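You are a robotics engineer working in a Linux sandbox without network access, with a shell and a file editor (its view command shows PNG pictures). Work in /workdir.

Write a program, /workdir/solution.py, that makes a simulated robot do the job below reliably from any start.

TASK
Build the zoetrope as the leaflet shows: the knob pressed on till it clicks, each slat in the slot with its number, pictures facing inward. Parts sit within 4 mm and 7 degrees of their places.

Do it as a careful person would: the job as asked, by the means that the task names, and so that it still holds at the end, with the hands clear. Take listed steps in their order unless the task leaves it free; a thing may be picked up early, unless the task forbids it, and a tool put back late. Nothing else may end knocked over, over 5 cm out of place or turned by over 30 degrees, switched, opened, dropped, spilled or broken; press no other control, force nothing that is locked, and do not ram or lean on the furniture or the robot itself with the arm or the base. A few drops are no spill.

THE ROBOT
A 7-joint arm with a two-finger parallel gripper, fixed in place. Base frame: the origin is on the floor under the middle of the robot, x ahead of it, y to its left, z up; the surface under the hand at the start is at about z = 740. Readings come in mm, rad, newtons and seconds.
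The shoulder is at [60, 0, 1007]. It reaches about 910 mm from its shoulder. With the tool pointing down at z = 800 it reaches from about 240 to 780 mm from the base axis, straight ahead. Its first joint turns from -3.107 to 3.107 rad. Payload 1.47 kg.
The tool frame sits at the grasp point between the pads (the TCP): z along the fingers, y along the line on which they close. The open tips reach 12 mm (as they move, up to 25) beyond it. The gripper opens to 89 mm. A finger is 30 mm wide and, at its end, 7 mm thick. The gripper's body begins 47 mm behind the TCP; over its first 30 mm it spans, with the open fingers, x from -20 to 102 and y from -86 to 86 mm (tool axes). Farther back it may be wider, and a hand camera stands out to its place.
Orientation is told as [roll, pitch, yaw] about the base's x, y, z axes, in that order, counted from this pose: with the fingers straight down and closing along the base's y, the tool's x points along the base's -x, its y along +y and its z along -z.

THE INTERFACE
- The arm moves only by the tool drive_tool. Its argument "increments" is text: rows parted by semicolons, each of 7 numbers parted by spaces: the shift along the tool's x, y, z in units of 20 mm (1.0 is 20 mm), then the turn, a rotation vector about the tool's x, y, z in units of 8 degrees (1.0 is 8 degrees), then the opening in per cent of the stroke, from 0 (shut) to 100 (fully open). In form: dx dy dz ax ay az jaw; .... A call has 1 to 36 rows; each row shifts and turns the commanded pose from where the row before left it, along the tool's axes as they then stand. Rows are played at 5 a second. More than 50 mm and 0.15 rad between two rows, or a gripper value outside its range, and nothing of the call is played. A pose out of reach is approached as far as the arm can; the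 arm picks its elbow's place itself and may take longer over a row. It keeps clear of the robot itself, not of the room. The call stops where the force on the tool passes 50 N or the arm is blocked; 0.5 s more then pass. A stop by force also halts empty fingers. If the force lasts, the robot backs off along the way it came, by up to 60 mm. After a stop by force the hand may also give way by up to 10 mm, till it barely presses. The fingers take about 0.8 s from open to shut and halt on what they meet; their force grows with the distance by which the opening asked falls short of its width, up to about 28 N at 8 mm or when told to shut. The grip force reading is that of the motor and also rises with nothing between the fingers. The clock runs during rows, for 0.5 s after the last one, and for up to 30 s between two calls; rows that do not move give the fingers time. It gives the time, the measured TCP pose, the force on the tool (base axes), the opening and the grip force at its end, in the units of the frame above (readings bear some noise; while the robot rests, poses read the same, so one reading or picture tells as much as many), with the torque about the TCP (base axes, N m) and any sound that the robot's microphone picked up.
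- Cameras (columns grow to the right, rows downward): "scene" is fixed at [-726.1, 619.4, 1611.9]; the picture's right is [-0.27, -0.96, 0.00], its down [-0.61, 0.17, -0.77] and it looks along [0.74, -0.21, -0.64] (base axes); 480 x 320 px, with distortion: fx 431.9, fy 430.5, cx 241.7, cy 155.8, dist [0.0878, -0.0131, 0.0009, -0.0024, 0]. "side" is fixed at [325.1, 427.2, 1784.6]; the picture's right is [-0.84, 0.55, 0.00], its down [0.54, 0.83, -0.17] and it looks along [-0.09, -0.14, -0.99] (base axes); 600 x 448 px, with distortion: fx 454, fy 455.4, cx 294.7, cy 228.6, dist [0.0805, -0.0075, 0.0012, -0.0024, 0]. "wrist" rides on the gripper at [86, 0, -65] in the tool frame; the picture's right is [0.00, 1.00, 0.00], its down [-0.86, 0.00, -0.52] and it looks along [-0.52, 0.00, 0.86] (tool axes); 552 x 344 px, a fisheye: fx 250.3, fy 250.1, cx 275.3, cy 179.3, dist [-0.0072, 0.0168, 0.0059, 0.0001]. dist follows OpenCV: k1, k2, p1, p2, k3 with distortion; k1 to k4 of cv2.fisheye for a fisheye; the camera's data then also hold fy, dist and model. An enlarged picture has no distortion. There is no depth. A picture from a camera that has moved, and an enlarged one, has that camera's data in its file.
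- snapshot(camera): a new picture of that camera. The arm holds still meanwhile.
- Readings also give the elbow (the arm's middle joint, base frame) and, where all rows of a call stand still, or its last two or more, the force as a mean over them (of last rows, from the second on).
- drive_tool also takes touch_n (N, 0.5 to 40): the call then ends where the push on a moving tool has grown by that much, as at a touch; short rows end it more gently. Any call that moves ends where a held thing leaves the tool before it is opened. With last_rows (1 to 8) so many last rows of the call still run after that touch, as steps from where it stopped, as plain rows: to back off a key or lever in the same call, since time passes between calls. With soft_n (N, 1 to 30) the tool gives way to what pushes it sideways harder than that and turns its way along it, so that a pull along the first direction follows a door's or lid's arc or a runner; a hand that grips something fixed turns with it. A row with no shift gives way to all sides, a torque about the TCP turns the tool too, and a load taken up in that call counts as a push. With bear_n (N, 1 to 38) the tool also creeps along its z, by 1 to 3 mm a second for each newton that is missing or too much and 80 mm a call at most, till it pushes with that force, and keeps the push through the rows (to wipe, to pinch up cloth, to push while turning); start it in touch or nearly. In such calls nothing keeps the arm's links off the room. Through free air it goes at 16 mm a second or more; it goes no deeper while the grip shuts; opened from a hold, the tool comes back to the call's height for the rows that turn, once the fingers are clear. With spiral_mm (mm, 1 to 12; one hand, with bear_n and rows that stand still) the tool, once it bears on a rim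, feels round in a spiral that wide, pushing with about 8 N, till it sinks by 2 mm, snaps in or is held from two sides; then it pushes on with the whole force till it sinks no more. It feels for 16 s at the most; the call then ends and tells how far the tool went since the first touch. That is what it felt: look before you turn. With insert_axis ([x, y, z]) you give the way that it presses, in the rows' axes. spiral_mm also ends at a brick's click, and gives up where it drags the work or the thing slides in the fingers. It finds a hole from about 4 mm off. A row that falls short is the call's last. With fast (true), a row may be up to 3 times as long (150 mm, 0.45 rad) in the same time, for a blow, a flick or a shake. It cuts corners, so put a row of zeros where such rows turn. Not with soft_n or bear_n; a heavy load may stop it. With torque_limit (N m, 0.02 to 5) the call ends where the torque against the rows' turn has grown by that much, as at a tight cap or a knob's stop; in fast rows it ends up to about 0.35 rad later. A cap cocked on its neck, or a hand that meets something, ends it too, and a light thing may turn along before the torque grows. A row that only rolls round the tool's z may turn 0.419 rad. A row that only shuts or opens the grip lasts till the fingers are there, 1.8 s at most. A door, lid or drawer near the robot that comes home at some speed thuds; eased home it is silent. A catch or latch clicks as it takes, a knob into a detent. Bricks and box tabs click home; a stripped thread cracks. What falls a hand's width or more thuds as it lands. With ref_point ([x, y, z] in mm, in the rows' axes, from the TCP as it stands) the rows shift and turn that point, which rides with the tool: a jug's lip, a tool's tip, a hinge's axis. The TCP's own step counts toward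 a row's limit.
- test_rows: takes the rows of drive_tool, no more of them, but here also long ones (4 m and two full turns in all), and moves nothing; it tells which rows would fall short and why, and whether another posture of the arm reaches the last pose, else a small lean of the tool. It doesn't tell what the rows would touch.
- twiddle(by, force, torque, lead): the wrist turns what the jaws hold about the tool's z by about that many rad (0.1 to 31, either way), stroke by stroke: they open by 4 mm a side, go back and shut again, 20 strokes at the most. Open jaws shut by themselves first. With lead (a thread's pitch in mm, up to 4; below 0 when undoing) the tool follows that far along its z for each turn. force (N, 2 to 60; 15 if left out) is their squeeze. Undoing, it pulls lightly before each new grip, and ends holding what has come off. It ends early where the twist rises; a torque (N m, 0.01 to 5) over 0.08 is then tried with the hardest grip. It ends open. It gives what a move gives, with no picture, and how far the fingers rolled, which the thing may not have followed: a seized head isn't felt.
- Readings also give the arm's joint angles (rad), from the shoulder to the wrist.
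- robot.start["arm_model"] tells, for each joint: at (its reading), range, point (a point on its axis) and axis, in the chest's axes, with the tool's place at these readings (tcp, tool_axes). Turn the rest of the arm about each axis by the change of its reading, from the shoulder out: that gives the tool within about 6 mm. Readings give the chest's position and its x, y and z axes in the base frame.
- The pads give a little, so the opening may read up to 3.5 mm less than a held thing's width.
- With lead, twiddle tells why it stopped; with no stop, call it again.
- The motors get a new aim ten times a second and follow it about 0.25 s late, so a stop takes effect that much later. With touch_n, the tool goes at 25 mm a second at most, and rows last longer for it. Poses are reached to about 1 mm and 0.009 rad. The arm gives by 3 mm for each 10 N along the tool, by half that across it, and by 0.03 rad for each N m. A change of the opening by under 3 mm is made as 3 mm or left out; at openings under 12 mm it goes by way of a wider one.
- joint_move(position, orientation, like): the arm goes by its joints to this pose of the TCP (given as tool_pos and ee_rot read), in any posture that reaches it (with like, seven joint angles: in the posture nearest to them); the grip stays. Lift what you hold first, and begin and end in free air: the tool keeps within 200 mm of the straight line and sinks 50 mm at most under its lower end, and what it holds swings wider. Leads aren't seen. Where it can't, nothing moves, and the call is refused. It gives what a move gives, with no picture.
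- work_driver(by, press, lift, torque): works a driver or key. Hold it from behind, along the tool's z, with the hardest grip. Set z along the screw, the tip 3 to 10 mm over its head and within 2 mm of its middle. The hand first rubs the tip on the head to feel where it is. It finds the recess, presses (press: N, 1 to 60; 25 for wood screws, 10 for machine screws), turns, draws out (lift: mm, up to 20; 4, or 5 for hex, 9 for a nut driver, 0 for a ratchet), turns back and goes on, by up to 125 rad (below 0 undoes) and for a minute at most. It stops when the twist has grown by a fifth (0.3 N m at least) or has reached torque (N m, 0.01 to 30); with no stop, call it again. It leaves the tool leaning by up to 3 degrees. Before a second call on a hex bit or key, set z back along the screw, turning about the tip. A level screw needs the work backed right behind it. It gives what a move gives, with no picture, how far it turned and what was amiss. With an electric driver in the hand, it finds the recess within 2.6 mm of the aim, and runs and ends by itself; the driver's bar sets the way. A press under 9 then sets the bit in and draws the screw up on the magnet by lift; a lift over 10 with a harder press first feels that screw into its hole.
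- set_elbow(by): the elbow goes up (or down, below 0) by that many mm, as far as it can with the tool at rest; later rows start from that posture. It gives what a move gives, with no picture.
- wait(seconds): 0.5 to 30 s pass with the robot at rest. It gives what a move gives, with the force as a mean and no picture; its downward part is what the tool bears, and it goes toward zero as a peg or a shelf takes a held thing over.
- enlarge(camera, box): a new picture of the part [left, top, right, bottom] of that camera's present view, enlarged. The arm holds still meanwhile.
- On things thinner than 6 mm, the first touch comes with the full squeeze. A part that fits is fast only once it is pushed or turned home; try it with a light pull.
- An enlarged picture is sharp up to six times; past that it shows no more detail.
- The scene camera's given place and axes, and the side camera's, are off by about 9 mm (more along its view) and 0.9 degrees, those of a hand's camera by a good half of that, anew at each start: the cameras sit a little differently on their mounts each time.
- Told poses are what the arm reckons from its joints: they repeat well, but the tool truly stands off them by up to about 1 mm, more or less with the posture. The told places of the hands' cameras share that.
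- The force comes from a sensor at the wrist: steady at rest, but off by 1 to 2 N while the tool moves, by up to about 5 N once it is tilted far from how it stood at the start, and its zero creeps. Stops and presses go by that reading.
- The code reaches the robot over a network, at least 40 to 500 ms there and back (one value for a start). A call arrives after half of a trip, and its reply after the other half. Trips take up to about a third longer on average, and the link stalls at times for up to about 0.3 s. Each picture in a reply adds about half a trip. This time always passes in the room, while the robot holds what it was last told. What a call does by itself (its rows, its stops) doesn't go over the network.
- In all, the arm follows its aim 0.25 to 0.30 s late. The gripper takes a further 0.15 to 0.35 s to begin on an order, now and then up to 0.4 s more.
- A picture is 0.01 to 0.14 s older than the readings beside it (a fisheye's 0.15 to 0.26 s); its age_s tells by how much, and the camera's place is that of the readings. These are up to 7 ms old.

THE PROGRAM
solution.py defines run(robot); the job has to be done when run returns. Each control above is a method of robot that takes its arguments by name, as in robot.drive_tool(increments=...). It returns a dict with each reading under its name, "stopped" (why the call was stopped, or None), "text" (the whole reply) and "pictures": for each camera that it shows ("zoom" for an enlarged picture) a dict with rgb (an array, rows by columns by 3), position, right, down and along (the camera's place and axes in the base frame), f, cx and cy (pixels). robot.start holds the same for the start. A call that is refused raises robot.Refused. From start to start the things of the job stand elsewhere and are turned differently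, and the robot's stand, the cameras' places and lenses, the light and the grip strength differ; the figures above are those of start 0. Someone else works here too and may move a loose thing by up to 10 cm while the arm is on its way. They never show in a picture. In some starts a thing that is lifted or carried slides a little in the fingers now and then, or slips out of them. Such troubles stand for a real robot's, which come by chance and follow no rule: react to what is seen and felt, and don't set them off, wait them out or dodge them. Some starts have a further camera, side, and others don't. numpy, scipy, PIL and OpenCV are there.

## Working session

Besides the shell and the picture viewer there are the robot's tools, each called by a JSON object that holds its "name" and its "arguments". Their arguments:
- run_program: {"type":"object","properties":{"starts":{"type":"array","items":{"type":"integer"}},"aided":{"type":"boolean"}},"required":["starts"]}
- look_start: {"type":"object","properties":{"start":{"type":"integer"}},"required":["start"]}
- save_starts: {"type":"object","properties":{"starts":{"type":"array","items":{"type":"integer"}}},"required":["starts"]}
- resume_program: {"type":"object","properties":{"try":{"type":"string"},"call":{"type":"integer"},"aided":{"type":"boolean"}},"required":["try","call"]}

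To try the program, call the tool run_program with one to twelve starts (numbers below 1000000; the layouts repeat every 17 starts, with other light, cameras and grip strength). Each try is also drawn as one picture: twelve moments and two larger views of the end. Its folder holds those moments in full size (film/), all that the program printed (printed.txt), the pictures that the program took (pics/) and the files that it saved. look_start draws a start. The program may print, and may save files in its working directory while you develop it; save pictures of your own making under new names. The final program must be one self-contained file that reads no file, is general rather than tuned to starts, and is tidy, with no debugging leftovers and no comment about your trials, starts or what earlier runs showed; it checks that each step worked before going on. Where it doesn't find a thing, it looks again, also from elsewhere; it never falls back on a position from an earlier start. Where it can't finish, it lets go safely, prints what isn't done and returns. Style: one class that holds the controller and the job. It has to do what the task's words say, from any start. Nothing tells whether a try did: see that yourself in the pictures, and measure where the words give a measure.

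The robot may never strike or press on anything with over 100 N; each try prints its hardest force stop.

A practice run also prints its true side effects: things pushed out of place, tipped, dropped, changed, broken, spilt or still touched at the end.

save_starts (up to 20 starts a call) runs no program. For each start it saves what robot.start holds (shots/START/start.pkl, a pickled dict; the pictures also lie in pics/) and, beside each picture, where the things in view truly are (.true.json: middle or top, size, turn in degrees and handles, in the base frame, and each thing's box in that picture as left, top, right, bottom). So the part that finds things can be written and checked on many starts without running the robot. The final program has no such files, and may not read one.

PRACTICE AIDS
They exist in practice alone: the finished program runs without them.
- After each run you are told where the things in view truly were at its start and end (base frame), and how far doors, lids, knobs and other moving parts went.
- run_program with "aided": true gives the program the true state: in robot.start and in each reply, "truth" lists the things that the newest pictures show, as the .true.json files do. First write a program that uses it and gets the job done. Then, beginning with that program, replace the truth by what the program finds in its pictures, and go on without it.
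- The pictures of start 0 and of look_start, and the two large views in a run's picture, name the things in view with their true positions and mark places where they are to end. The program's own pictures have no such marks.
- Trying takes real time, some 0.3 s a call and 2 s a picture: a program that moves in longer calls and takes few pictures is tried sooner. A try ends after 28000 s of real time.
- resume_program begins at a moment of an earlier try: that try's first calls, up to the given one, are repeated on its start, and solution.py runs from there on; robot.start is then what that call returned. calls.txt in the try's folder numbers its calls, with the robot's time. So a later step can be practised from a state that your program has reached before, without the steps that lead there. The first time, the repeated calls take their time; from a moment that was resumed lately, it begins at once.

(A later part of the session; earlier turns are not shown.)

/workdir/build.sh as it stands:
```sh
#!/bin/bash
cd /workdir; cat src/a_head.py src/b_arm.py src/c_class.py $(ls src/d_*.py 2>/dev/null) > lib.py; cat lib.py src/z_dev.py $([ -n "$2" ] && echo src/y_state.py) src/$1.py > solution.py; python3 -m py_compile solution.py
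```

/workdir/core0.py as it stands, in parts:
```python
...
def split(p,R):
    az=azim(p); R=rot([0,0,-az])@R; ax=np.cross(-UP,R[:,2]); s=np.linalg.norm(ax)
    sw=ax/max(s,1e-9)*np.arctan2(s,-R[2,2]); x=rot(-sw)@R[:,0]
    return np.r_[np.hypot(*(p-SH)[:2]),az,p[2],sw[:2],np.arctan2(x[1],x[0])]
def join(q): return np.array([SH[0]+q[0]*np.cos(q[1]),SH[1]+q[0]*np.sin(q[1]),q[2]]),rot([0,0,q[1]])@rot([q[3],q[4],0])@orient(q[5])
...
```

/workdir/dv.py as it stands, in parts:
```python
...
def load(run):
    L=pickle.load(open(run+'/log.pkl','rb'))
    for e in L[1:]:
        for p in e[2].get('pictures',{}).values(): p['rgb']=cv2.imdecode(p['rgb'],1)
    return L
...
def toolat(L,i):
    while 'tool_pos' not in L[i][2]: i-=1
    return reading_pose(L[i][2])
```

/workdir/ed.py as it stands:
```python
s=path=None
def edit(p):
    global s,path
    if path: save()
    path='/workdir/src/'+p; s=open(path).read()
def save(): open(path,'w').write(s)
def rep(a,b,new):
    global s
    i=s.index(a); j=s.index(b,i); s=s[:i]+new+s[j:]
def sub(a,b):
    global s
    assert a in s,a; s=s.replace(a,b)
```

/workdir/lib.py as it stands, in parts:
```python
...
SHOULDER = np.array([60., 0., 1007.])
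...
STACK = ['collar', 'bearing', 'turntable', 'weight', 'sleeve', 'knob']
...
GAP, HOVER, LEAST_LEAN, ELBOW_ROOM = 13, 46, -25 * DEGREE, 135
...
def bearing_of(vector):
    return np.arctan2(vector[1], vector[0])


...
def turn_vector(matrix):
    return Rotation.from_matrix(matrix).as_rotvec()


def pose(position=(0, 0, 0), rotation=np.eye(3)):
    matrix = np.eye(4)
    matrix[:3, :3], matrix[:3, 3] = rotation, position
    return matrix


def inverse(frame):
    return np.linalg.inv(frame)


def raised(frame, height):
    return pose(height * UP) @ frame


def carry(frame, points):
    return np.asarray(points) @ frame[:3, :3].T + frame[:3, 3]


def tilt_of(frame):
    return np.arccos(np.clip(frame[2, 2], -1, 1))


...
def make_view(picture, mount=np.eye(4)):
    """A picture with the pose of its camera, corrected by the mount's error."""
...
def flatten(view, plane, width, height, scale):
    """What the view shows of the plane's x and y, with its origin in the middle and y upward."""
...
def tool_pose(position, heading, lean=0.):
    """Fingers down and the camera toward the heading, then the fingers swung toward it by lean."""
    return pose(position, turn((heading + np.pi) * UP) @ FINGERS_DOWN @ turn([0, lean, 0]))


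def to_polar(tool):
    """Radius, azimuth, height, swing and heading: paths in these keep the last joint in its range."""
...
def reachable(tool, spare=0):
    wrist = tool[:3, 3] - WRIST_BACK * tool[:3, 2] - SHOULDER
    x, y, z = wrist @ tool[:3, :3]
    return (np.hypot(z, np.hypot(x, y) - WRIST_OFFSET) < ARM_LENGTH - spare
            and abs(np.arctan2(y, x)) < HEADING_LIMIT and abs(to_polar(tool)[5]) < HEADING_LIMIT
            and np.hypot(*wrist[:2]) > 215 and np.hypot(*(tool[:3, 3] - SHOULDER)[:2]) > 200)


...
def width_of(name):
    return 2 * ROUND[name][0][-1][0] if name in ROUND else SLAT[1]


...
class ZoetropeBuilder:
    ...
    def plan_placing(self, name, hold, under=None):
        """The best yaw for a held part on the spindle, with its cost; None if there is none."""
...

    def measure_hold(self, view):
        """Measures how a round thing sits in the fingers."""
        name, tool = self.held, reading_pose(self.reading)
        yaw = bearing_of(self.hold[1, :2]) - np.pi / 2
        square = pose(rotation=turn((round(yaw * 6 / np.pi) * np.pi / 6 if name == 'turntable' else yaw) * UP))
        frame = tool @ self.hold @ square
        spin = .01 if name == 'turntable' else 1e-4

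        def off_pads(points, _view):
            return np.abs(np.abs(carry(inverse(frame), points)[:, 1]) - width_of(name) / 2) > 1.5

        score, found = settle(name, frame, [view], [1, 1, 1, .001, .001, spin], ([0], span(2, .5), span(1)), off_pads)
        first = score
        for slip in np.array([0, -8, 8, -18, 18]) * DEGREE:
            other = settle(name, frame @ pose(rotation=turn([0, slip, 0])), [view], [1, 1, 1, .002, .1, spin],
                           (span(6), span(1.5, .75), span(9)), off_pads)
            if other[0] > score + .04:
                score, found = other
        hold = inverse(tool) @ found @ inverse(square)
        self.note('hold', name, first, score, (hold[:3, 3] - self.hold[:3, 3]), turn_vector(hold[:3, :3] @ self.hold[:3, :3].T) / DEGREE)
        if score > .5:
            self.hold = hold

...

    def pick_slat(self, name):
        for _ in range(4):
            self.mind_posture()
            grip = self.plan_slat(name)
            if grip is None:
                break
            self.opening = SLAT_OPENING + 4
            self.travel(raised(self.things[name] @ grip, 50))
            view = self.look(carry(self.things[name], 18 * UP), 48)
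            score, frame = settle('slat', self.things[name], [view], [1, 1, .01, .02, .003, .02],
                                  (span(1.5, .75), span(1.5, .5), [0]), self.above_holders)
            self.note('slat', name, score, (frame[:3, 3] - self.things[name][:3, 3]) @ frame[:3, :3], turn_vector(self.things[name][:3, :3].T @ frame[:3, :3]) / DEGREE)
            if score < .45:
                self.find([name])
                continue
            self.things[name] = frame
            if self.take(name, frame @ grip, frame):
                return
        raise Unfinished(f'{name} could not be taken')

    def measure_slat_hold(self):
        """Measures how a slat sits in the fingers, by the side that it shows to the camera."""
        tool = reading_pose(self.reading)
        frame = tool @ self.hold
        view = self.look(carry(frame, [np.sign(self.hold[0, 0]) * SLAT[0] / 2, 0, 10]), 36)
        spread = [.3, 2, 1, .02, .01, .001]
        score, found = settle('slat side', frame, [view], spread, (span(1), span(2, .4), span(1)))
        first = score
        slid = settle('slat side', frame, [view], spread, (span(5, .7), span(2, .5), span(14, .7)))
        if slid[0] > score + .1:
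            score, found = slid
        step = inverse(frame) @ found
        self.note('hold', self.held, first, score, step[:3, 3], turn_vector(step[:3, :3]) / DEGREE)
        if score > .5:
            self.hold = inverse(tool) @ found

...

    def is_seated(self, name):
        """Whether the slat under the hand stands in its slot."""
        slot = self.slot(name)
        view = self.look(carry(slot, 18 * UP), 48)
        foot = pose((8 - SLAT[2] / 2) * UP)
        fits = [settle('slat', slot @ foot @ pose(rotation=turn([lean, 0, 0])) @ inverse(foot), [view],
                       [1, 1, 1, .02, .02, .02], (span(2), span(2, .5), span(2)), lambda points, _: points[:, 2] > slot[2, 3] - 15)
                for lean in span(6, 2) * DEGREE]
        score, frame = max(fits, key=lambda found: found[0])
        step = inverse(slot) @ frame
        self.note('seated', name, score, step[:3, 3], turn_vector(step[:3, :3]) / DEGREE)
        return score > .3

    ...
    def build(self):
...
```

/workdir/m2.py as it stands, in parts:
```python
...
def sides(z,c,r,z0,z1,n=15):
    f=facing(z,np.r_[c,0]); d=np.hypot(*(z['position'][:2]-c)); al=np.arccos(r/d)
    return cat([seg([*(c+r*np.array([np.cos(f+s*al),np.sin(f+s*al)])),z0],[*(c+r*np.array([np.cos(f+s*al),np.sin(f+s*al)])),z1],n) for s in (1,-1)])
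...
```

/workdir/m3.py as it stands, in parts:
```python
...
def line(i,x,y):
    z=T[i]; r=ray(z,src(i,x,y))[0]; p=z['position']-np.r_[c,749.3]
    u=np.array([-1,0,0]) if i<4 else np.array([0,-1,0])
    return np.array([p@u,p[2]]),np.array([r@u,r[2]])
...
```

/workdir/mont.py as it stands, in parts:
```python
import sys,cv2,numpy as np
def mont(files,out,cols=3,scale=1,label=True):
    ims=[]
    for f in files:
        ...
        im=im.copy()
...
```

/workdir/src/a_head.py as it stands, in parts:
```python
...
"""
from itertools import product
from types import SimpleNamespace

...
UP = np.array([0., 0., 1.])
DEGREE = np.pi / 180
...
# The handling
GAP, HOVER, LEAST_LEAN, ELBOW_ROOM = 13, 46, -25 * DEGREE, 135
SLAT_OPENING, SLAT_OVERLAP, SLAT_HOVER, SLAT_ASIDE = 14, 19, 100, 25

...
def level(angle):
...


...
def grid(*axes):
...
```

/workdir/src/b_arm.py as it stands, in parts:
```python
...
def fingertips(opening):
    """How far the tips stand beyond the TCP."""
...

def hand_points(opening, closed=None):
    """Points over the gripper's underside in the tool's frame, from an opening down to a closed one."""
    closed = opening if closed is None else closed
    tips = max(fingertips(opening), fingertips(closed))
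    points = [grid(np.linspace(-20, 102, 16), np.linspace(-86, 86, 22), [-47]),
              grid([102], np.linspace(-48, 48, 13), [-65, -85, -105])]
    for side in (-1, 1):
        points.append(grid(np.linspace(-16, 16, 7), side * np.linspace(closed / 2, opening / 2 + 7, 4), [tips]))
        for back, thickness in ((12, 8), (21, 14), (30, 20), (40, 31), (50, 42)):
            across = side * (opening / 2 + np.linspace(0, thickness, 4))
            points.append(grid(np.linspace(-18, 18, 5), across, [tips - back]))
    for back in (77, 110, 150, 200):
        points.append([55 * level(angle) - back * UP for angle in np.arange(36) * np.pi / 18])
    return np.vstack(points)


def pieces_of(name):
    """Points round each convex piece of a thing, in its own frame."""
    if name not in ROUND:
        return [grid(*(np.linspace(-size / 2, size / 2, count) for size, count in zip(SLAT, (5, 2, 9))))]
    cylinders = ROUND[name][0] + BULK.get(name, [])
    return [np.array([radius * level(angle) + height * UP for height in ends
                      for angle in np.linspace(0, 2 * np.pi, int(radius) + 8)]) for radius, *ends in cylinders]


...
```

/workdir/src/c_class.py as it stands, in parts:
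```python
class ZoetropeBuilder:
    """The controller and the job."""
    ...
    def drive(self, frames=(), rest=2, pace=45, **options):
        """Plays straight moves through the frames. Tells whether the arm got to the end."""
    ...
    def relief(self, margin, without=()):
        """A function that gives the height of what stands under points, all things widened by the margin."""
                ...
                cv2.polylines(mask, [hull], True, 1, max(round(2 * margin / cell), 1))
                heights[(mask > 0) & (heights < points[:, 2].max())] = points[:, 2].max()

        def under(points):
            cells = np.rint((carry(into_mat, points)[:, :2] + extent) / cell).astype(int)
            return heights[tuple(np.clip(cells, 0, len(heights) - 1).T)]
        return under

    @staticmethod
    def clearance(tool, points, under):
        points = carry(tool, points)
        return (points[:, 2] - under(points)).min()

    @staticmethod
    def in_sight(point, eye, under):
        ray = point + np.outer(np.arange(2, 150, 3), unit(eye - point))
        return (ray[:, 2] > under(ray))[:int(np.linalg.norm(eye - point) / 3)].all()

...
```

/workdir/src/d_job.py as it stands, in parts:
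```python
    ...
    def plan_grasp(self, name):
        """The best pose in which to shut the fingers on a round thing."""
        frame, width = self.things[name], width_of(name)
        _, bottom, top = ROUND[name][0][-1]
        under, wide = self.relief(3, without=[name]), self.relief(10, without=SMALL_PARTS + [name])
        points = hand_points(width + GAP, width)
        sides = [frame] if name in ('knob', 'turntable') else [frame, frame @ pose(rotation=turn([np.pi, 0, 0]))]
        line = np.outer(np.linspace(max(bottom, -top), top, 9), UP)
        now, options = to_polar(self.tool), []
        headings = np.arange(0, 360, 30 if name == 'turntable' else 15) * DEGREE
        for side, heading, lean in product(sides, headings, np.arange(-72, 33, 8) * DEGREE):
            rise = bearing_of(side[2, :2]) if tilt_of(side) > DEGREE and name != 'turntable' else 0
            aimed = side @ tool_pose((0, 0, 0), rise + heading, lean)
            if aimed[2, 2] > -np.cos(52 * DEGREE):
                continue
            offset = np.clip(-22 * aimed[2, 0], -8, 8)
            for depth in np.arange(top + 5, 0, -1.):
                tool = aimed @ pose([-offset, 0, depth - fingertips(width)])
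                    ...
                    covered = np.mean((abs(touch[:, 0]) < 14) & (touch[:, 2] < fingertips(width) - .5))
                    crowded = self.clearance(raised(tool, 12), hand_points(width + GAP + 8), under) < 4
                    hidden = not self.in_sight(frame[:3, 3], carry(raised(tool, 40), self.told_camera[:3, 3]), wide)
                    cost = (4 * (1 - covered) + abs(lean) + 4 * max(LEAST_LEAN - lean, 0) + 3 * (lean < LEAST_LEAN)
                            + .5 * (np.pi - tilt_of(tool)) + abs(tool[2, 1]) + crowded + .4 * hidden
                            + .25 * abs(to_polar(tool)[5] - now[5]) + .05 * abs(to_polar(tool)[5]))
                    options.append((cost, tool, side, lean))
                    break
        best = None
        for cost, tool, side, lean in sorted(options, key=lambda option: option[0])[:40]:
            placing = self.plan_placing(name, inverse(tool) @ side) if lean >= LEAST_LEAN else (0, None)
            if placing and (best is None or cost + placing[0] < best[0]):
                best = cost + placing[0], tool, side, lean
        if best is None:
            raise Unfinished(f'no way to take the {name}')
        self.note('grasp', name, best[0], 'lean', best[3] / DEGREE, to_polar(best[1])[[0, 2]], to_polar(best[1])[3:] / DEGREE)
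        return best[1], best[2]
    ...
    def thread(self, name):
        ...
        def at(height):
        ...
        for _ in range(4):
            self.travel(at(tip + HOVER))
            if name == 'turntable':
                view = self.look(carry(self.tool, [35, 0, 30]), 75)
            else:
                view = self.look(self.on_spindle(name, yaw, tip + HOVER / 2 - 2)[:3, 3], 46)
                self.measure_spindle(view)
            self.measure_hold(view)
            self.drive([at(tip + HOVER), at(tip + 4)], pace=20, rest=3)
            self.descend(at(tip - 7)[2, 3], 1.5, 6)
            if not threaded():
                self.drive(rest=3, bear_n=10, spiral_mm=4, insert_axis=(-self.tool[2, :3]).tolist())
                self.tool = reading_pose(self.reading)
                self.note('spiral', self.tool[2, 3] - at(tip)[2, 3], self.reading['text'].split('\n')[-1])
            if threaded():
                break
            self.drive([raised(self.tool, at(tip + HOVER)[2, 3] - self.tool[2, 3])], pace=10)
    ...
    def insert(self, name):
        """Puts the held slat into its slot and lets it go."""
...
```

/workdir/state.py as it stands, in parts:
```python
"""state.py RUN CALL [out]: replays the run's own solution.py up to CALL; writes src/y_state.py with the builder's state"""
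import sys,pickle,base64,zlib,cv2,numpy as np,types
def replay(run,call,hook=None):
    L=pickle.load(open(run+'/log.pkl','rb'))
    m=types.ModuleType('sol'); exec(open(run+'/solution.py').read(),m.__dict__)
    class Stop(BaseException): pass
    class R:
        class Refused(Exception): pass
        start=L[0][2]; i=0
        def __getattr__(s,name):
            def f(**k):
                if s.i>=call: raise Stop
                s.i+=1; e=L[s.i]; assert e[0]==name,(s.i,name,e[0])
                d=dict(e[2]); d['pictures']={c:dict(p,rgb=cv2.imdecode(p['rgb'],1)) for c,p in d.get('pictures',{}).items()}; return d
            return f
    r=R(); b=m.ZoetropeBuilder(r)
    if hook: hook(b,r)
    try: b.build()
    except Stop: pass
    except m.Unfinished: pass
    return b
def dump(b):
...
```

```bash
cd /workdir && cp -r src src_bak_1 && cat > /tmp/e1.py <<'EOF'
from ed import *
edit('a_head.py')
sub("from itertools import product\n","from functools import lru_cache\nfrom itertools import product\n")
sub("GAP, HOVER, LEAST_LEAN, ELBOW_ROOM = 13, 46, -25 * DEGREE, 135","GAP, HOVER, LEAST_LEAN, ELBOW_ROOM = 13, 46, -33 * DEGREE, 135")
sub("SLAT_OPENING, SLAT_OVERLAP, SLAT_HOVER, SLAT_ASIDE = 14, 19, 100, 25","SLAT_OPENING, SLAT_OVERLAP, SLAT_HOVER, SLAT_ASIDE = 14, 24, 100, 25")
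edit('b_arm.py')
rep("def hand_points(","def pieces_of(",'''def loft(*sections):
    """Points over the skin of a body, given by rectangles (z, x from, x to, y from, y to) from its lowest on."""
    points = []
    for first, last in zip(sections, sections[1:]):
        for z, *sides in np.linspace(first, last, int(np.abs(np.subtract(last, first)).max() / 7) + 2):
            xs, ys = (np.linspace(*ends, int(abs(ends[1] - ends[0]) / 7) + 2) for ends in (sides[:2], sides[2:]))
            points += [grid(xs, sides[2:] if points else ys, [z]), grid(sides[:2], ys[1:-1], [z])]
    return np.vstack(points)


@lru_cache
def hand_points(opening, closed=None):
    """Points over the hand in the tool's frame, from an opening down to a closed one."""
    closed = opening if closed is None else closed
    tips, inner = max(fingertips(opening), fingertips(closed)), closed / 2
    finger = loft(*((tips - back, -half, half, inner, opening / 2 + thickness) for back, half, thickness in
                    ((0, 15.5, 7), (17, 15.5, 8), (21, 17, 14), (30, 17, 20), (40, 17, 31), (50, 15, 42), (72, 10, 51))))
    body = loft((-47, -22, 22, -52, 52), (-80, -30, 30, -54, 54), (-150, -38, 38, -50, 50), (-175, -46, 46, -60, 60))
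    plug = loft((-80, -56, -30, -18, 18), (-120, -56, -30, -18, 18))
    camera = loft(*((z, near, far, -14, 14) for z, near, far in
                    ((-58, 92, 100), (-72, 74, 108), (-83, 70, 112), (-96, 55, 92), (-125, 25, 45))))
    wrist = [radius * level(angle) - back * UP for back, radius in ((185, 80), (200, 115)) for angle in np.arange(0, 6.3, .07)]
    return np.vstack([finger, finger * [1, -1, 1], body, plug, camera, wrist])


''')
edit('d_job.py')
sub("self.drive([at(tip + HOVER), at(tip + 4)], pace=20, rest=3)","self.drive([at(tip + HOVER), at(tip + 10)], pace=20, rest=3)")
save()
EOF
python3 /tmp/e1.py && ./build.sh x_full && cat > /tmp/t.py <<'EOF'
import sys; sys.path.insert(0,'/workdir')
from dv import *
import state
print(hand_points(30).shape)
b=state.replay('runs/013_start5',10000)
st=state.dump(b); pickle.dump(st,open('/tmp/s5.pkl','wb'))
B=ZoetropeBuilder.__new__(ZoetropeBuilder); B.__dict__.update(st); B.note=lambda *w: print(*w)
print(B.done, B.things['bearing'][:3,3], B.things['base'][:3,3])
t=time.time(); B.plan_grasp('bearing'); print(time.time()-t)
EOF
python3 /tmp/t.py
```

```text
(2777, 3)
['collar'] [476.26 630.27 754.98] [417.87 559.45 750.48]Traceback (most recent call last):
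  File "/tmp/t.py", line 9, in <module>
    t=time.time(); B.plan_grasp('bearing'); print(time.time()-t)
                   ~~~~~~~~~~~~^^^^^^^^^^^
  File "/workdir/lib.py", line 1122, in plan_grasp
    raise Unfinished(f'no way to take the {name}')
lib.Unfinished: no way to take the bearing
```

```bash
cd /workdir && cat > /tmp/t.py <<'EOF'
import sys; sys.path.insert(0,'/workdir')
from dv import *
st=pickle.load(open('/tmp/s5.pkl','rb'))
B=ZoetropeBuilder.__new__(ZoetropeBuilder); B.__dict__.update(st); B.note=lambda *w: print(*w)
name='bearing'; f=B.things[name]; print(f, B.mat[2,3]); print(carry(inverse(B.mat),f[:3,3]),B.mat_half)
under=B.relief(3,without=[name]); pts=hand_points(39,26)
az=bearing_of(f[:3,3]-SHOULDER)
for h in (0,45,90,-90):
  for lean in (0,8,16,24,32):
    t=tool_pose(f[:3,3],az+h*DEGREE,lean*DEGREE)@pose([0,0,-fingertips(26)])
    P=carry(t,pts); c=P[:,2]-under(P); k=c.argmin()
    print(h,lean,reachable(t,3),reachable(raised(t,40),3),round(c[k],1),pts[k], under(P[k:k+1]))
EOF
python3 /tmp/t.py; grep -n "bearing" runs/013_start5/notes.txt
```

```text
[[  1.    -0.     0.   476.26]
 [  0.     1.    -0.   630.27]
 [ -0.     0.     1.   754.98]
 [  0.     0.     0.     1.  ]] 750.4754416910284
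[135.81   8.39   4.5 ] [163.74 369.  ]
0 0 False False 4.5 [-15.5   13.    24.85] [750.48]
0 8 False False 2.3 [-15.5   13.    24.85] [750.48]
0 16 True True -18.7 [-56.    -6.   -86.67] [865.48]
0 24 True True -37.5 [-56. -12. -80.] [865.48]
0 32 True True -47.8 [-49.5 -12.  -80. ] [865.48]
45 0 False False -5.0 [-15.5  -26.5   24.85] [759.98]
45 8 False False -7.2 [-15.5  -26.5   24.85] [759.98]
45 16 True True -9.3 [-15.5  -26.5   24.85] [759.98]
45 24 True True -11.3 [-15.5  -26.5   24.85] [759.98]
45 32 True True -13.2 [-15.5  -26.5   24.85] [759.98]
90 0 False False -5.0 [  9.3  -26.5   24.85] [759.98]
90 8 False False -3.7 [  9.3  -26.5   24.85] [759.98]
90 16 False False -2.4 [  9.3  -26.5   24.85] [759.98]
90 24 False False -1.8 [-15.5   13.    24.85] [750.48]
90 32 False False -3.7 [-15.5   13.    24.85] [750.48]
-90 0 False False -5.0 [-15.5   26.5   24.85] [759.98]
-90 8 False False -7.2 [-15.5   26.5   24.85] [759.98]
-90 16 False False -9.3 [-15.5   26.5   24.85] [759.98]
-90 24 False False -8.8 [-9.3  26.5  24.85] [759.98]
-90 32 False False -9.9 [-9.3  26.5  24.85] [759.98]
17:[49] part bearing 0.84 [476.23 630.3  755.78] 0.91 23
29:[67] loose bearing 1 [476.26 630.27 754.98] 0.00 0.99 0.99
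30:UNFINISHED no way to take the bearing
```

```bash
cd /workdir && sed -i 's/for h in (0,45,90,-90)/for h in (15,22,30,-22)/; s/for lean in (0,8,16,24,32)/for lean in (12,16,24)/' /tmp/t.py && cat >> /tmp/t.py <<'EOF'
for h,lean in ((22,16),(30,16),(-22,16)):
    t=tool_pose(f[:3,3],az+h*DEGREE,lean*DEGREE)@pose([0,0,-fingertips(26)])
    print(B.plan_placing(name,inverse(t)@f))
EOF
python3 /tmp/t.py
```

```text
[[  1.    -0.     0.   476.26]
 [  0.     1.    -0.   630.27]
 [ -0.     0.     1.   754.98]
 [  0.     0.     0.     1.  ]] 750.4754416910284
[135.81   8.39   4.5 ] [163.74 369.  ]
15 12 True True 1.3 [-15.5   13.    24.85] [750.48]
15 16 True True 0.2 [-15.5   13.    24.85] [750.48]
15 24 True True -10.4 [-32.18 -33.07 -99.09] [865.48]
22 12 True True 1.3 [-15.5   13.    24.85] [750.48]
22 16 True True 0.2 [-15.5   13.    24.85] [750.48]
22 24 True True -15.9 [-31.45 -46.61 -92.73] [865.48]
30 12 True True -8.2 [-15.5  -26.5   24.85] [759.98]
30 16 True True -3.8 [-15.5  -26.83  19.18] [759.98]
30 24 True True -26.9 [-30. -54. -80.] [865.48]
-22 12 True True 1.3 [-15.5   13.    24.85] [750.48]
-22 16 True True -5.9 [ -56.   18. -100.] [865.48]
-22 24 True True -34.8 [-49.5  18.  -80. ] [865.48]
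(np.float64(0.12281551444867515), np.float64(0.7853981633974483))
(np.float64(0.11617108679589801), np.float64(0.5235987755982988))
(np.float64(0.12231500760707774), np.float64(1.3089969389957472))
```

```bash
cd /workdir && cat > /tmp/e1.py <<'EOF'
from ed import *
edit('d_job.py')
rep("        headings = np.arange(0, 360, 30 if name == 'turntable' else 15) * DEGREE","        best = None",'''        headings = np.arange(0, 360, 30 if name == 'turntable' else 10) * DEGREE
        for side, heading, lean in product(sides, headings, np.r_[-72:0:8, 0:33:4] * DEGREE):
            rise = bearing_of(side[2, :2]) if tilt_of(side) > DEGREE and name != 'turntable' else 0
            aimed = side @ tool_pose((0, 0, 0), rise + heading, lean)
            if aimed[2, 2] > -np.cos(52 * DEGREE):
                continue
            deepest = aimed @ pose([np.clip(22 * aimed[2, 0], -8, 8), 0, top + 5 - fingertips(width)])
            tool = self.back_off(deepest, points, under, top + 6.5)
            if tool is not None and reachable(tool, 3) and reachable(raised(tool, 40), 3):
                touch = carry(inverse(tool) @ side, line)
                covered = np.mean((abs(touch[:, 0]) < 14) & (touch[:, 2] < fingertips(width) - .5))
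                crowded = self.clearance(raised(tool, 12), hand_points(width + GAP + 8), under) < 4
                hidden = not self.in_sight(frame[:3, 3], carry(raised(tool, 40), self.told_camera[:3, 3]), wide)
                cost = (4 * (1 - covered) + abs(lean) + 4 * max(LEAST_LEAN - lean, 0) + 3 * (lean < LEAST_LEAN)
                        + .5 * (np.pi - tilt_of(tool)) + abs(tool[2, 1]) + crowded + .4 * hidden
                        + .25 * abs(to_polar(tool)[5] - now[5]) + .05 * abs(to_polar(tool)[5]))
                options.append((cost, tool, side, lean))
''')
edit('c_class.py')
sub('''    @staticmethod
    def in_sight(''','''    def back_off(self, tool, points, under, limit, room=2.):
        """Draws a tool's pose back along its z till the points have that much room; None past the limit."""
        back = 0
        while back < limit:
            lack = room - self.clearance(tool @ pose(-back * UP), points, under)
            if lack <= 0:
                return tool @ pose(-back * UP)
            back += max(lack, .3)
        return None

    @staticmethod
    def in_sight(''')
save()
EOF
python3 /tmp/e1.py && ./build.sh x_full && cat > /tmp/t.py <<'EOF'
import sys; sys.path.insert(0,'/workdir')
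from dv import *
st=pickle.load(open('/tmp/s5.pkl','rb'))
B=ZoetropeBuilder.__new__(ZoetropeBuilder); B.__dict__.update(st); B.note=lambda *w: print(*w)
for n in STACK[1:]:
    t=time.time(); tool,f=B.plan_grasp(n); print(round(time.time()-t,1), (inverse(tool)@f)[:3,3], fingertips(width_of(n)))
EOF
python3 /tmp/t.py
```

```text
grasp bearing 2.8571909583995954 lean 12.0 [754.72 780.1 ] [  4.78 -11.01  23.46]
0.3 [-4.57  0.   24.71] 24.846968922630538Traceback (most recent call last):
  File "/tmp/t.py", line 6, in <module>
    t=time.time(); tool,f=B.plan_grasp(n); print(round(time.time()-t,1), (inverse(tool)@f)[:3,3], fingertips(width_of(n)))
                          ~~~~~~~~~~~~^^^
  File "/workdir/lib.py", line 1124, in plan_grasp
    placing = self.plan_placing(name, inverse(tool) @ side) if lean >= LEAST_LEAN else (0, None)
              ~~~~~~~~~~~~~~~~~^^^^^^^^^^^^^^^^^^^^^^^^^^^^
  File "/workdir/lib.py", line 1090, in plan_placing
    cost += 2 * abs(wrap(yaw - self.front() - 30 * DEGREE))
                               ~~~~~~~~~~^^
  File "/workdir/lib.py", line 1077, in front
    field = np.mean([holder[:3, 3] for holder in self.holders], 0)
                                                 ^^^^^^^^^^^^
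AttributeError: 'ZoetropeBuilder' object has no attribute 'holders'
```

```bash
cd /workdir && python3 - <<'EOF'
s=open('state.py').read()
s=s.replace("    try: b.build()\n","    try: m.body(b) if hasattr(m,'body') else b.build()\n")
open('state.py','w').write(s)
EOF
cat > collect.py <<'EOF'
"""collect.py RUN... : replays runs and stores (method, state, picture indices) at chosen methods"""
import sys,pickle,copy,numpy as np,state
for run in sys.argv[1:]:
    rec=[]
    def hook(b,r):
        for m in ('measure_slat_hold','is_seated','pick_slat','measure_hold','take'):
            if not hasattr(b,m): continue
            def w(*a,m=m,f=getattr(b,m),**k):
                e=dict(method=m,call=r.i,args=[x for x in a if isinstance(x,(str,np.ndarray))],state=copy.deepcopy(state.dump(b)),reading={k:v for k,v in b.reading.items() if k!='pictures'})
                rec.append(e); out=f(*a,**k); e['end']=r.i; e['hold_after']=None if b.hold is None else b.hold.copy(); return out
            setattr(b,m,w)
    try: state.replay(run,100000,hook)
    except Exception as e: print(run,'ERR',repr(e)[:200])
    pickle.dump(rec,open(run+'/rec.pkl','wb')); print(run,len(rec))
EOF
ls runs | tr '\n' ' '; (time python3 collect.py runs/013_start13 runs/013_start4 runs/014_start3 runs/014_start6) > /tmp/c1.txt 2>&1 & (cd /workdir; python3 collect.py runs/013_start3 runs/014_start7 runs/014_start14 > /tmp/c2.txt 2>&1); wait; cat /tmp/c1.txt /tmp/c2.txt
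```

```text
002_start1 003_start2 004_start2 005_start8 006_start8 007_start0 007_start1 007_start10 007_start16 007_start4 007_start5 008_start0 008_start1 008_start10 008_start11 008_start12 008_start15 008_start16 008_start2 008_start4 008_start5 008_start8 008_start9 009_start7 010_start13 010_start3 010_start6 010_start7 011_start14 011_start3 011_start6 011_start7 012_start3 013_start13 013_start3 013_start4 013_start5 014_start14 014_start3 014_start6 014_start7 runs/013_start13 65
runs/013_start4 32
runs/014_start3 13
runs/014_start6 23

real	3m35.220s
user	3m32.428s
sys	0m1.779s
runs/013_start3 34
runs/014_start7 30
runs/014_start14 ERR Dropped()
runs/014_start14 24
```

```bash
cd /workdir && cat > /tmp/h.py <<'EOF'
import sys; sys.path.insert(0,'/workdir')
from dv import *
D=[]
for run in 'runs/013_start13 runs/013_start4 runs/014_start3 runs/014_start6 runs/013_start3 runs/014_start7 runs/014_start14'.split():
    L=pickle.load(open(run+'/log.pkl','rb')); R=pickle.load(open(run+'/rec.pkl','rb'))
    for e in R:
        if e['method'] in('measure_slat_hold','is_seated','pick_slat') and 'end' in e:
            idx=[i for i in range(e['call']+1,e['end']+1) if 'zoom' in L[i][2].get('pictures',{})]
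            if not idx: continue
            p=dict(L[idx[0]][2]['pictures']['zoom']); p['rgb']=cv2.imdecode(p['rgb'],1)
            D.append(dict(e,run=run,pic=p,i=idx[0],tool=toolat(L,idx[0])))
pickle.dump(D,open('/tmp/D.pkl','wb'))
from collections import Counter; print(Counter(e['method'] for e in D))
ims=[]
for e in D:
    if e['method']!='measure_slat_hold': continue
    s=e['state']; v=make_view(e['pic'],s['mount']); f=e['tool']@s['hold']; sg=np.sign(s['hold'][0,0])
    plane=f@pose([sg*20,0,0],np.array([[0,0,sg],[sg,0,0],[0,1,0]]))
    im,_,_=flatten(v,plane,11,124,5); im=((im[:,:,::-1]/255.)**.7*255).astype(np.uint8).copy()
    for z in (40,-40): cv2.line(im,(0,int((62-z)*5)),(8,int((62-z)*5)),(255,0,255),1)
    ims.append(im)
cv2.imwrite('v/m.png',np.hstack(ims[:34])); print(len(ims))
EOF
python3 /tmp/h.py
```

```text
Counter({'pick_slat': 42, 'measure_slat_hold': 39, 'is_seated': 27})
39
```

View /workdir/v/m.png

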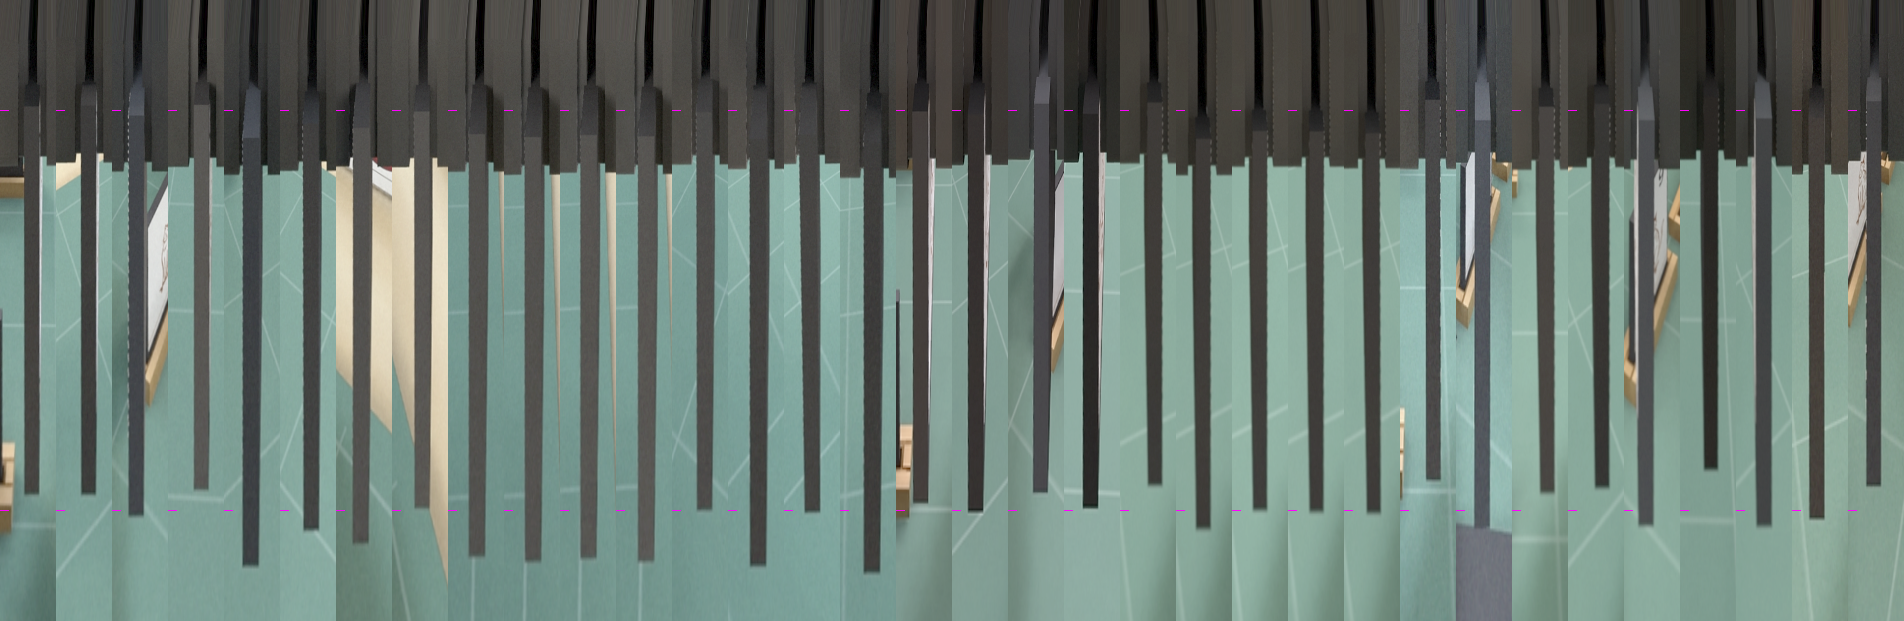

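```bash
cd /workdir && cat > /tmp/h2.py <<'EOF'
import sys; sys.path.insert(0,'/workdir')
from dv import *
D=pickle.load(open('/tmp/D.pkl','rb'))
from scipy.ndimage import gaussian_filter1d as g1
first={}
for e in D:
    if e['method']!='measure_slat_hold': continue
    s=e['state']; key=e['run'],s['held']
    h0=s['hold']
    v=make_view(e['pic'],s['mount']); f=e['tool']@h0; sg=np.sign(h0[0,0])
    ha=e['hold_after']; dy=(inverse(h0)@ha)[1,3]
    plane=f@pose([sg*20,dy,0],np.array([[0,0,sg],[sg,0,0],[0,1,0]]))
    im,_,_=flatten(v,plane,1.2,124,5); P=(16*np.sqrt(im+6.)).mean(1); z=62-np.arange(len(P))/5
    d=np.linalg.norm(g1(P,2,axis=0,order=1),axis=1)*5
    pk=[(round(z[i],1),round(d[i],1)) for i in range(1,len(d)-1) if d[i]>d[i-1] and d[i]>=d[i+1] and d[i]>2]
    top=[p for p in pk if 25<p[0]<50][::-1]; bot=[p for p in pk if p[0]<-20][:1]
    notes=[l.strip() for l in open(e['run']+'/notes.txt') if l[0]=='[' and e['i']<int(l[1:l.index(']')])<e['i']+10 and (' in ' in l or 'touch' in l)]
    st=inverse(h0)@ha
    print(e['run'][5:],s['held'],'h0',h0[[0,2],3].round(1),'used',(st[:3,3]*[sg,1,1])[[0,2]].round(1),'%.1f'%(turn_vector(st[:3,:3])[1]*sg/DEGREE),[(float(a),float(b)) for a,b in top[:2]],[float(a) for a,b in bot],' | '.join(re.sub(r'\[.*?\]|slat \d+','',n) for n in notes))
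EOF
python3 /tmp/h2.py
```

```text
013_start13 slat 1 h0 [ 0.4 46.2] used [-1.   0.4] 0.5 [(37.0, 2.1), (40.8, 39.4)] [-20.2]  touch 1.30 |  in  -1.70  |  STOP stopped in row 19: the force on the tool changed by as much as was asked; the commanded pose now lies on the row's line, as far along as the tool got
013_start13 slat 2 h0 [ 0.  46.6] used [-0.2  1.6] 0.8 [(25.4, 2.1), (27.6, 2.1)] [-22.4]  touch 2.31 |  in  -0.69  |  STOP stopped in row 18: the force on the tool changed by as much as was asked; the commanded pose now lies on the row's line, as far along as the tool got
013_start13 slat 3 h0 [-0.3 45.7] used [ 0.2 -0.8] 0.0 [(27.0, 2.4), (27.8, 2.4)] [-20.2]  touch 1.88 |  in  -1.12  |  STOP stopped in row 17: the force on the tool changed by as much as was asked; the commanded pose now lies on the row's line, as far along as the tool got
013_start13 slat 4 h0 [ 0.4 45. ] used [-0.9  1. ] 0.8 [(33.0, 2.2), (41.2, 44.9)] [-33.0]  touch 2.19 |  in  -0.81  |  STOP stopped in row 18: the force on the tool changed by as much as was asked; the commanded pose now lies on the row's line, as far along as the tool got
013_start13 slat 5 h0 [ 0.2 45.4] used [  0.2 -10.3] -0.3 [(25.2, 3.1), (26.2, 2.6)] [-22.0]  touch 3.44 |  in  0.44  |  STOP stopped in row 17: the force on the tool changed by as much as was asked; the commanded pose now lies on the row's line, as far along as the tool got
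013_start13 slat 6 h0 [-0.  46.2] used [ 1.1 -0.8] -0.4 [(35.6, 2.4), (37.4, 5.5)] [-22.0]  in  -2.34 
013_start13 slat 12 h0 [-0.6 45.7] used [ 0.4 -4.2] -1.1 [(25.2, 2.8), (36.6, 17.6)] [-21.4]  in  -2.26 
013_start13 slat 11 h0 [-0.6 46.2] used [0.1 0.2] 0.3 [(39.8, 34.0), (41.8, 6.9)] [-20.4]  in  -1.86 
013_start13 slat 10 h0 [-0.6 44.6] used [0. 0.] -0.0 [(26.2, 2.2), (29.4, 2.4)] [-20.2]  touch 14.19 |  STOP stopped in row 8: the force on the tool changed by as much as was asked; the commanded pose now lies on the row's line, as far along as the tool got |  touch 13.99 |  STOP stopped in row 5: the force on the tool changed by as much as was asked; the commanded pose now lies on the row's line, as far along as the tool got |  touch 13.99 |  STOP stopped in row 5: the force on the tool changed by as much as was asked; the commanded pose now lies on the row's line, as far along as the tool got
013_start13 slat 10 h0 [-0.6 44.6] used [0. 0.] -0.0 [(25.8, 3.7), (34.8, 28.2)] [-20.4]  touch 13.99 |  STOP stopped in row 8: the force on the tool changed by as much as was asked; the commanded pose now lies on the row's line, as far along as the tool got |  touch 13.99 |  STOP stopped in row 5: the force on the tool changed by as much as was asked; the commanded pose now lies on the row's line, as far along as the tool got |  touch 13.89 |  STOP stopped in row 5: the force on the tool changed by as much as was asked; the commanded pose now lies on the row's line, as far along as the tool got
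013_start13 slat 10 h0 [-0.6 44.6] used [0. 0.] -0.0 [(28.0, 3.5), (29.4, 2.5)] [-23.4]  touch 14.10 |  STOP stopped in row 8: the force on the tool changed by as much as was asked; the commanded pose now lies on the row's line, as far along as the tool got |  touch 14.10 |  STOP stopped in row 5: the force on the tool changed by as much as was asked; the commanded pose now lies on the row's line, as far along as the tool got |  touch 14.00 |  STOP stopped in row 5: the force on the tool changed by as much as was asked; the commanded pose now lies on the row's line, as far along as the tool got
013_start13 slat 10 h0 [-0.6 44.6] used [ 0.1 -5.4] -0.3 [(34.8, 26.5), (36.6, 3.0)] [-25.4]  touch 4.08 |  in  1.08  |  STOP stopped in row 17: the force on the tool changed by as much as was asked; the commanded pose now lies on the row's line, as far along as the tool got
013_start13 slat 9 h0 [-0.1 45.5] used [0.9 1.3] 0.7 [(37.8, 2.2), (39.8, 13.8)] [-21.0]  in  -1.16 
013_start13 slat 8 h0 [ 0.2 45.6] used [ 0.6 -4.2] -4.2 [(25.8, 2.0), (26.8, 3.2)] [-21.4]  touch 9.38 |  STOP stopped in row 11: the force on the tool changed by as much as was asked; the commanded pose now lies on the row's line, as far along as the tool got |  touch 6.88 |  STOP stopped in row 7: the force on the tool changed by as much as was asked; the commanded pose now lies on the row's line, as far along as the tool got |  touch 6.78 |  STOP stopped in row 5: the force on the tool changed by as much as was asked; the commanded pose now lies on the row's line, as far along as the tool got
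013_start13 slat 8 h0 [ 0.8 49.8] used [1.  1.4] 0.2 [(26.4, 2.6), (28.4, 2.3)] [-23.8]  touch 5.30 |  in  2.30  |  STOP stopped in row 15: the force on the tool changed by as much as was asked; the commanded pose now lies on the row's line, as far along as the tool got
013_start13 slat 7 h0 [-0.9 45.8] used [ 0.3 -1.5] -8.3 [(30.0, 2.3), (33.4, 4.0)] [-26.0]  touch 5.75 |  in  2.75  |  STOP stopped in row 14: the force on the tool changed by as much as was asked; the commanded pose now lies on the row's line, as far along as the tool got
013_start4 slat 1 h0 [-0.4 44.7] used [0.  0.6] 0.7 [(39.8, 45.2), (43.2, 2.9)] [-38.6]  touch 1.63 |  in  -1.37  |  STOP stopped in row 19: the force on the tool changed by as much as was asked; the commanded pose now lies on the row's line, as far along as the tool got
013_start4 slat 2 h0 [-0.3 45.9] used [1.1 1.3] 0.7 [(27.4, 2.5), (39.2, 6.9)] [-22.8]  touch 1.98 |  in  -1.02  |  STOP stopped in row 18: the force on the tool changed by as much as was asked; the commanded pose now lies on the row's line, as far along as the tool got
013_start4 slat 3 h0 [ 0.5 45.3] used [-0.9  0.8] 0.4 [(41.4, 39.2), (44.2, 4.4)] [-36.4]  touch 1.64 |  in  -1.36  |  STOP stopped in row 19: the force on the tool changed by as much as was asked; the commanded pose now lies on the row's line, as far along as the tool got
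013_start4 slat 4 h0 [ 0.  46.4] used [1.  1.5] 0.9 [(28.4, 2.2), (33.2, 2.3)] [-39.6]  touch 2.34 |  in  -0.66  |  STOP stopped in row 18: the force on the tool changed by as much as was asked; the commanded pose now lies on the row's line, as far along as the tool got
014_start3 slat 1 h0 [ 0.1 45.9] used [-1.1  1.5] 1.0 [(41.6, 34.0), (46.4, 24.0)] [-27.2]  touch 7.88 |  STOP stopped in row 14: the force on the tool changed by as much as was asked; the commanded pose now lies on the row's line, as far along as the tool got |  touch 7.88 |  STOP stopped in row 5: the force on the tool changed by as much as was asked; the commanded pose now lies on the row's line, as far along as the tool got |  touch 7.88 |  STOP stopped in row 5: the force on the tool changed by as much as was asked; the commanded pose now lies on the row's line, as far along as the tool got
014_start3 slat 1 h0 [-1.1 44.4] used [ 1.  -0.7] -0.5 [(34.4, 27.5), (36.2, 7.7)] [-29.4]  touch 7.43 |  STOP stopped in row 14: the force on the tool changed by as much as was asked; the commanded pose now lies on the row's line, as far along as the tool got |  touch 7.33 |  STOP stopped in row 4: the force on the tool changed by as much as was asked; the commanded pose now lies on the row's line, as far along as the tool got |  touch 7.33 |  STOP stopped in row 5: the force on the tool changed by as much as was asked; the commanded pose now lies on the row's line, as far along as the tool got
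014_start3 slat 1 h0 [-0.1 45.2] used [0.9 1.5] 0.4 [(36.0, 27.8), (40.6, 24.1)] [-39.8]  touch 9.04 |  STOP stopped in row 13: the force on the tool changed by as much as was asked; the commanded pose now lies on the row's line, as far along as the tool got |  touch 9.14 |  STOP stopped in row 5: the force on the tool changed by as much as was asked; the commanded pose now lies on the row's line, as far along as the tool got |  touch 9.14 |  STOP stopped in row 5: the force on the tool changed by as much as was asked; the commanded pose now lies on the row's line, as far along as the tool got
014_start3 slat 1 h0 [ 0.8 43.7] used [0.9 1.3] 0.3 [(35.8, 30.7), (41.0, 21.4)] [-40.2]  touch 10.17 |  STOP stopped in row 11: the force on the tool changed by as much as was asked; the commanded pose now lies on the row's line, as far along as the tool got |  touch 10.17 |  STOP stopped in row 5: the force on the tool changed by as much as was asked; the commanded pose now lies on the row's line, as far along as the tool got |  touch 10.17 |  STOP stopped in row 4: the force on the tool changed by as much as was asked; the commanded pose now lies on the row's line, as far along as the tool got
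014_start3 slat 1 h0 [ 1.7 42.4] used [-0.1 -0.5] -0.1 [(31.6, 2.4), (35.4, 20.2)] [-25.4]  touch 9.75 |  STOP stopped in row 12: the force on the tool changed by as much as was asked; the commanded pose now lies on the row's line, as far along as the tool got |  touch 9.75 |  STOP stopped in row 4: the force on the tool changed by as much as was asked; the commanded pose now lies on the row's line, as far along as the tool got |  touch 9.65 |  STOP stopped in row 5: the force on the tool changed by as much as was asked; the commanded pose now lies on the row's line, as far along as the tool got
014_start6 slat 1 h0 [-0.6 44.6] used [-1.2  1.9] 0.9 [(25.4, 3.4), (26.4, 2.1)] [-21.4]  touch 2.74 |  in  -0.26  |  STOP stopped in row 18: the force on the tool changed by as much as was asked; the commanded pose now lies on the row's line, as far along as the tool got
014_start6 slat 4 h0 [ 0.5 46.4] used [ 1.1 -0.7] -0.0 [(26.4, 2.6), (27.2, 2.5)] [-24.2]  in  -2.91 
013_start3 slat 1 h0 [-0.2 45.8] used [-1.1  0.4] 0.7 [(40.8, 46.9), (45.4, 18.3)] [-36.4]  in  -1.57 
013_start3 slat 2 h0 [-0.5 45.8] used [-1.1  1.2] 0.9 [(41.2, 17.7), (45.0, 27.6)] [-35.4]  in  -0.60 
013_start3 slat 3 h0 [ 0.1 45.8] used [ 1.1 -0.7] 0.1 [(38.0, 33.6), (39.6, 2.6)] [-43.0]  in  -2.71 
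013_start3 slat 4 h0 [-0.3 46.1] used [-0.  -1.2] 7.9 [(42.8, 4.9), (47.4, 17.0)] [-29.0]  in  -1.24 
013_start3 slat 5 h0 [ 0.4 45.8] used [ 1.1 -0.5] -0.1 [(38.4, 40.1), (39.8, 3.3)] [-43.0] 
014_start7 slat 1 h0 [-0.4 45.3] used [1.  0.1] 0.4 [(28.6, 3.1), (29.4, 2.8)] [-20.8]  touch 1.06 |  in  -1.94  |  STOP stopped in row 19: the force on the tool changed by as much as was asked; the commanded pose now lies on the row's line, as far along as the tool got
014_start7 slat 4 h0 [-0.1 45.2] used [-1.1  1.5] 0.7 [(29.4, 2.3), (34.2, 2.7)] [-22.2]  touch 2.92 |  in  -0.08  |  STOP stopped in row 17: the force on the tool changed by as much as was asked; the commanded pose now lies on the row's line, as far along as the tool got
014_start7 slat 12 h0 [-0.3 45.3] used [ 1.1 -0.1] 0.2 [(28.4, 2.6), (29.8, 3.0)] [-26.2]  in  -2.29 
014_start14 slat 1 h0 [ 0.6 45.2] used [-1.1  0.7] 0.7 [(28.6, 2.2), (29.6, 2.2)] [-20.4]  touch 5.91 |  STOP stopped in row 15: the force on the tool changed by as much as was asked; the commanded pose now lies on the row's line, as far along as the tool got |  touch 5.91 |  STOP stopped in row 5: the force on the tool changed by as much as was asked; the commanded pose now lies on the row's line, as far along as the tool got |  touch 5.81 |  STOP stopped in row 5: the force on the tool changed by as much as was asked; the commanded pose now lies on the row's line, as far along as the tool got
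014_start14 slat 1 h0 [-0.4 44.5] used [ 1.2 -1.5] -0.6 [(29.2, 2.3), (35.4, 50.2)] [-22.0]  touch 4.18 |  in  1.18  |  STOP stopped in row 17: the force on the tool changed by as much as was asked; the commanded pose now lies on the row's line, as far along as the tool got
014_start14 slat 4 h0 [-0.2 44.9] used [ 0.3 -0.7] -0.9 [(27.4, 3.4), (28.4, 2.1)] [-23.4]  touch 10.79 |  STOP stopped in row 10: the force on the tool changed by as much as was asked; the commanded pose now lies on the row's line, as far along as the tool got |  touch 10.79 |  STOP stopped in row 4: the force on the tool changed by as much as was asked; the commanded pose now lies on the row's line, as far along as the tool got |  touch 10.79 |  STOP stopped in row 4: the force on the tool changed by as much as was asked; the commanded pose now lies on the row's line, as far along as the tool got
014_start14 slat 4 h0 [ 0.  45.6] used [ 0.  -0.1] 0.4 [(28.4, 2.1), (31.2, 2.0)] [-20.8]  in  -2.32 
```

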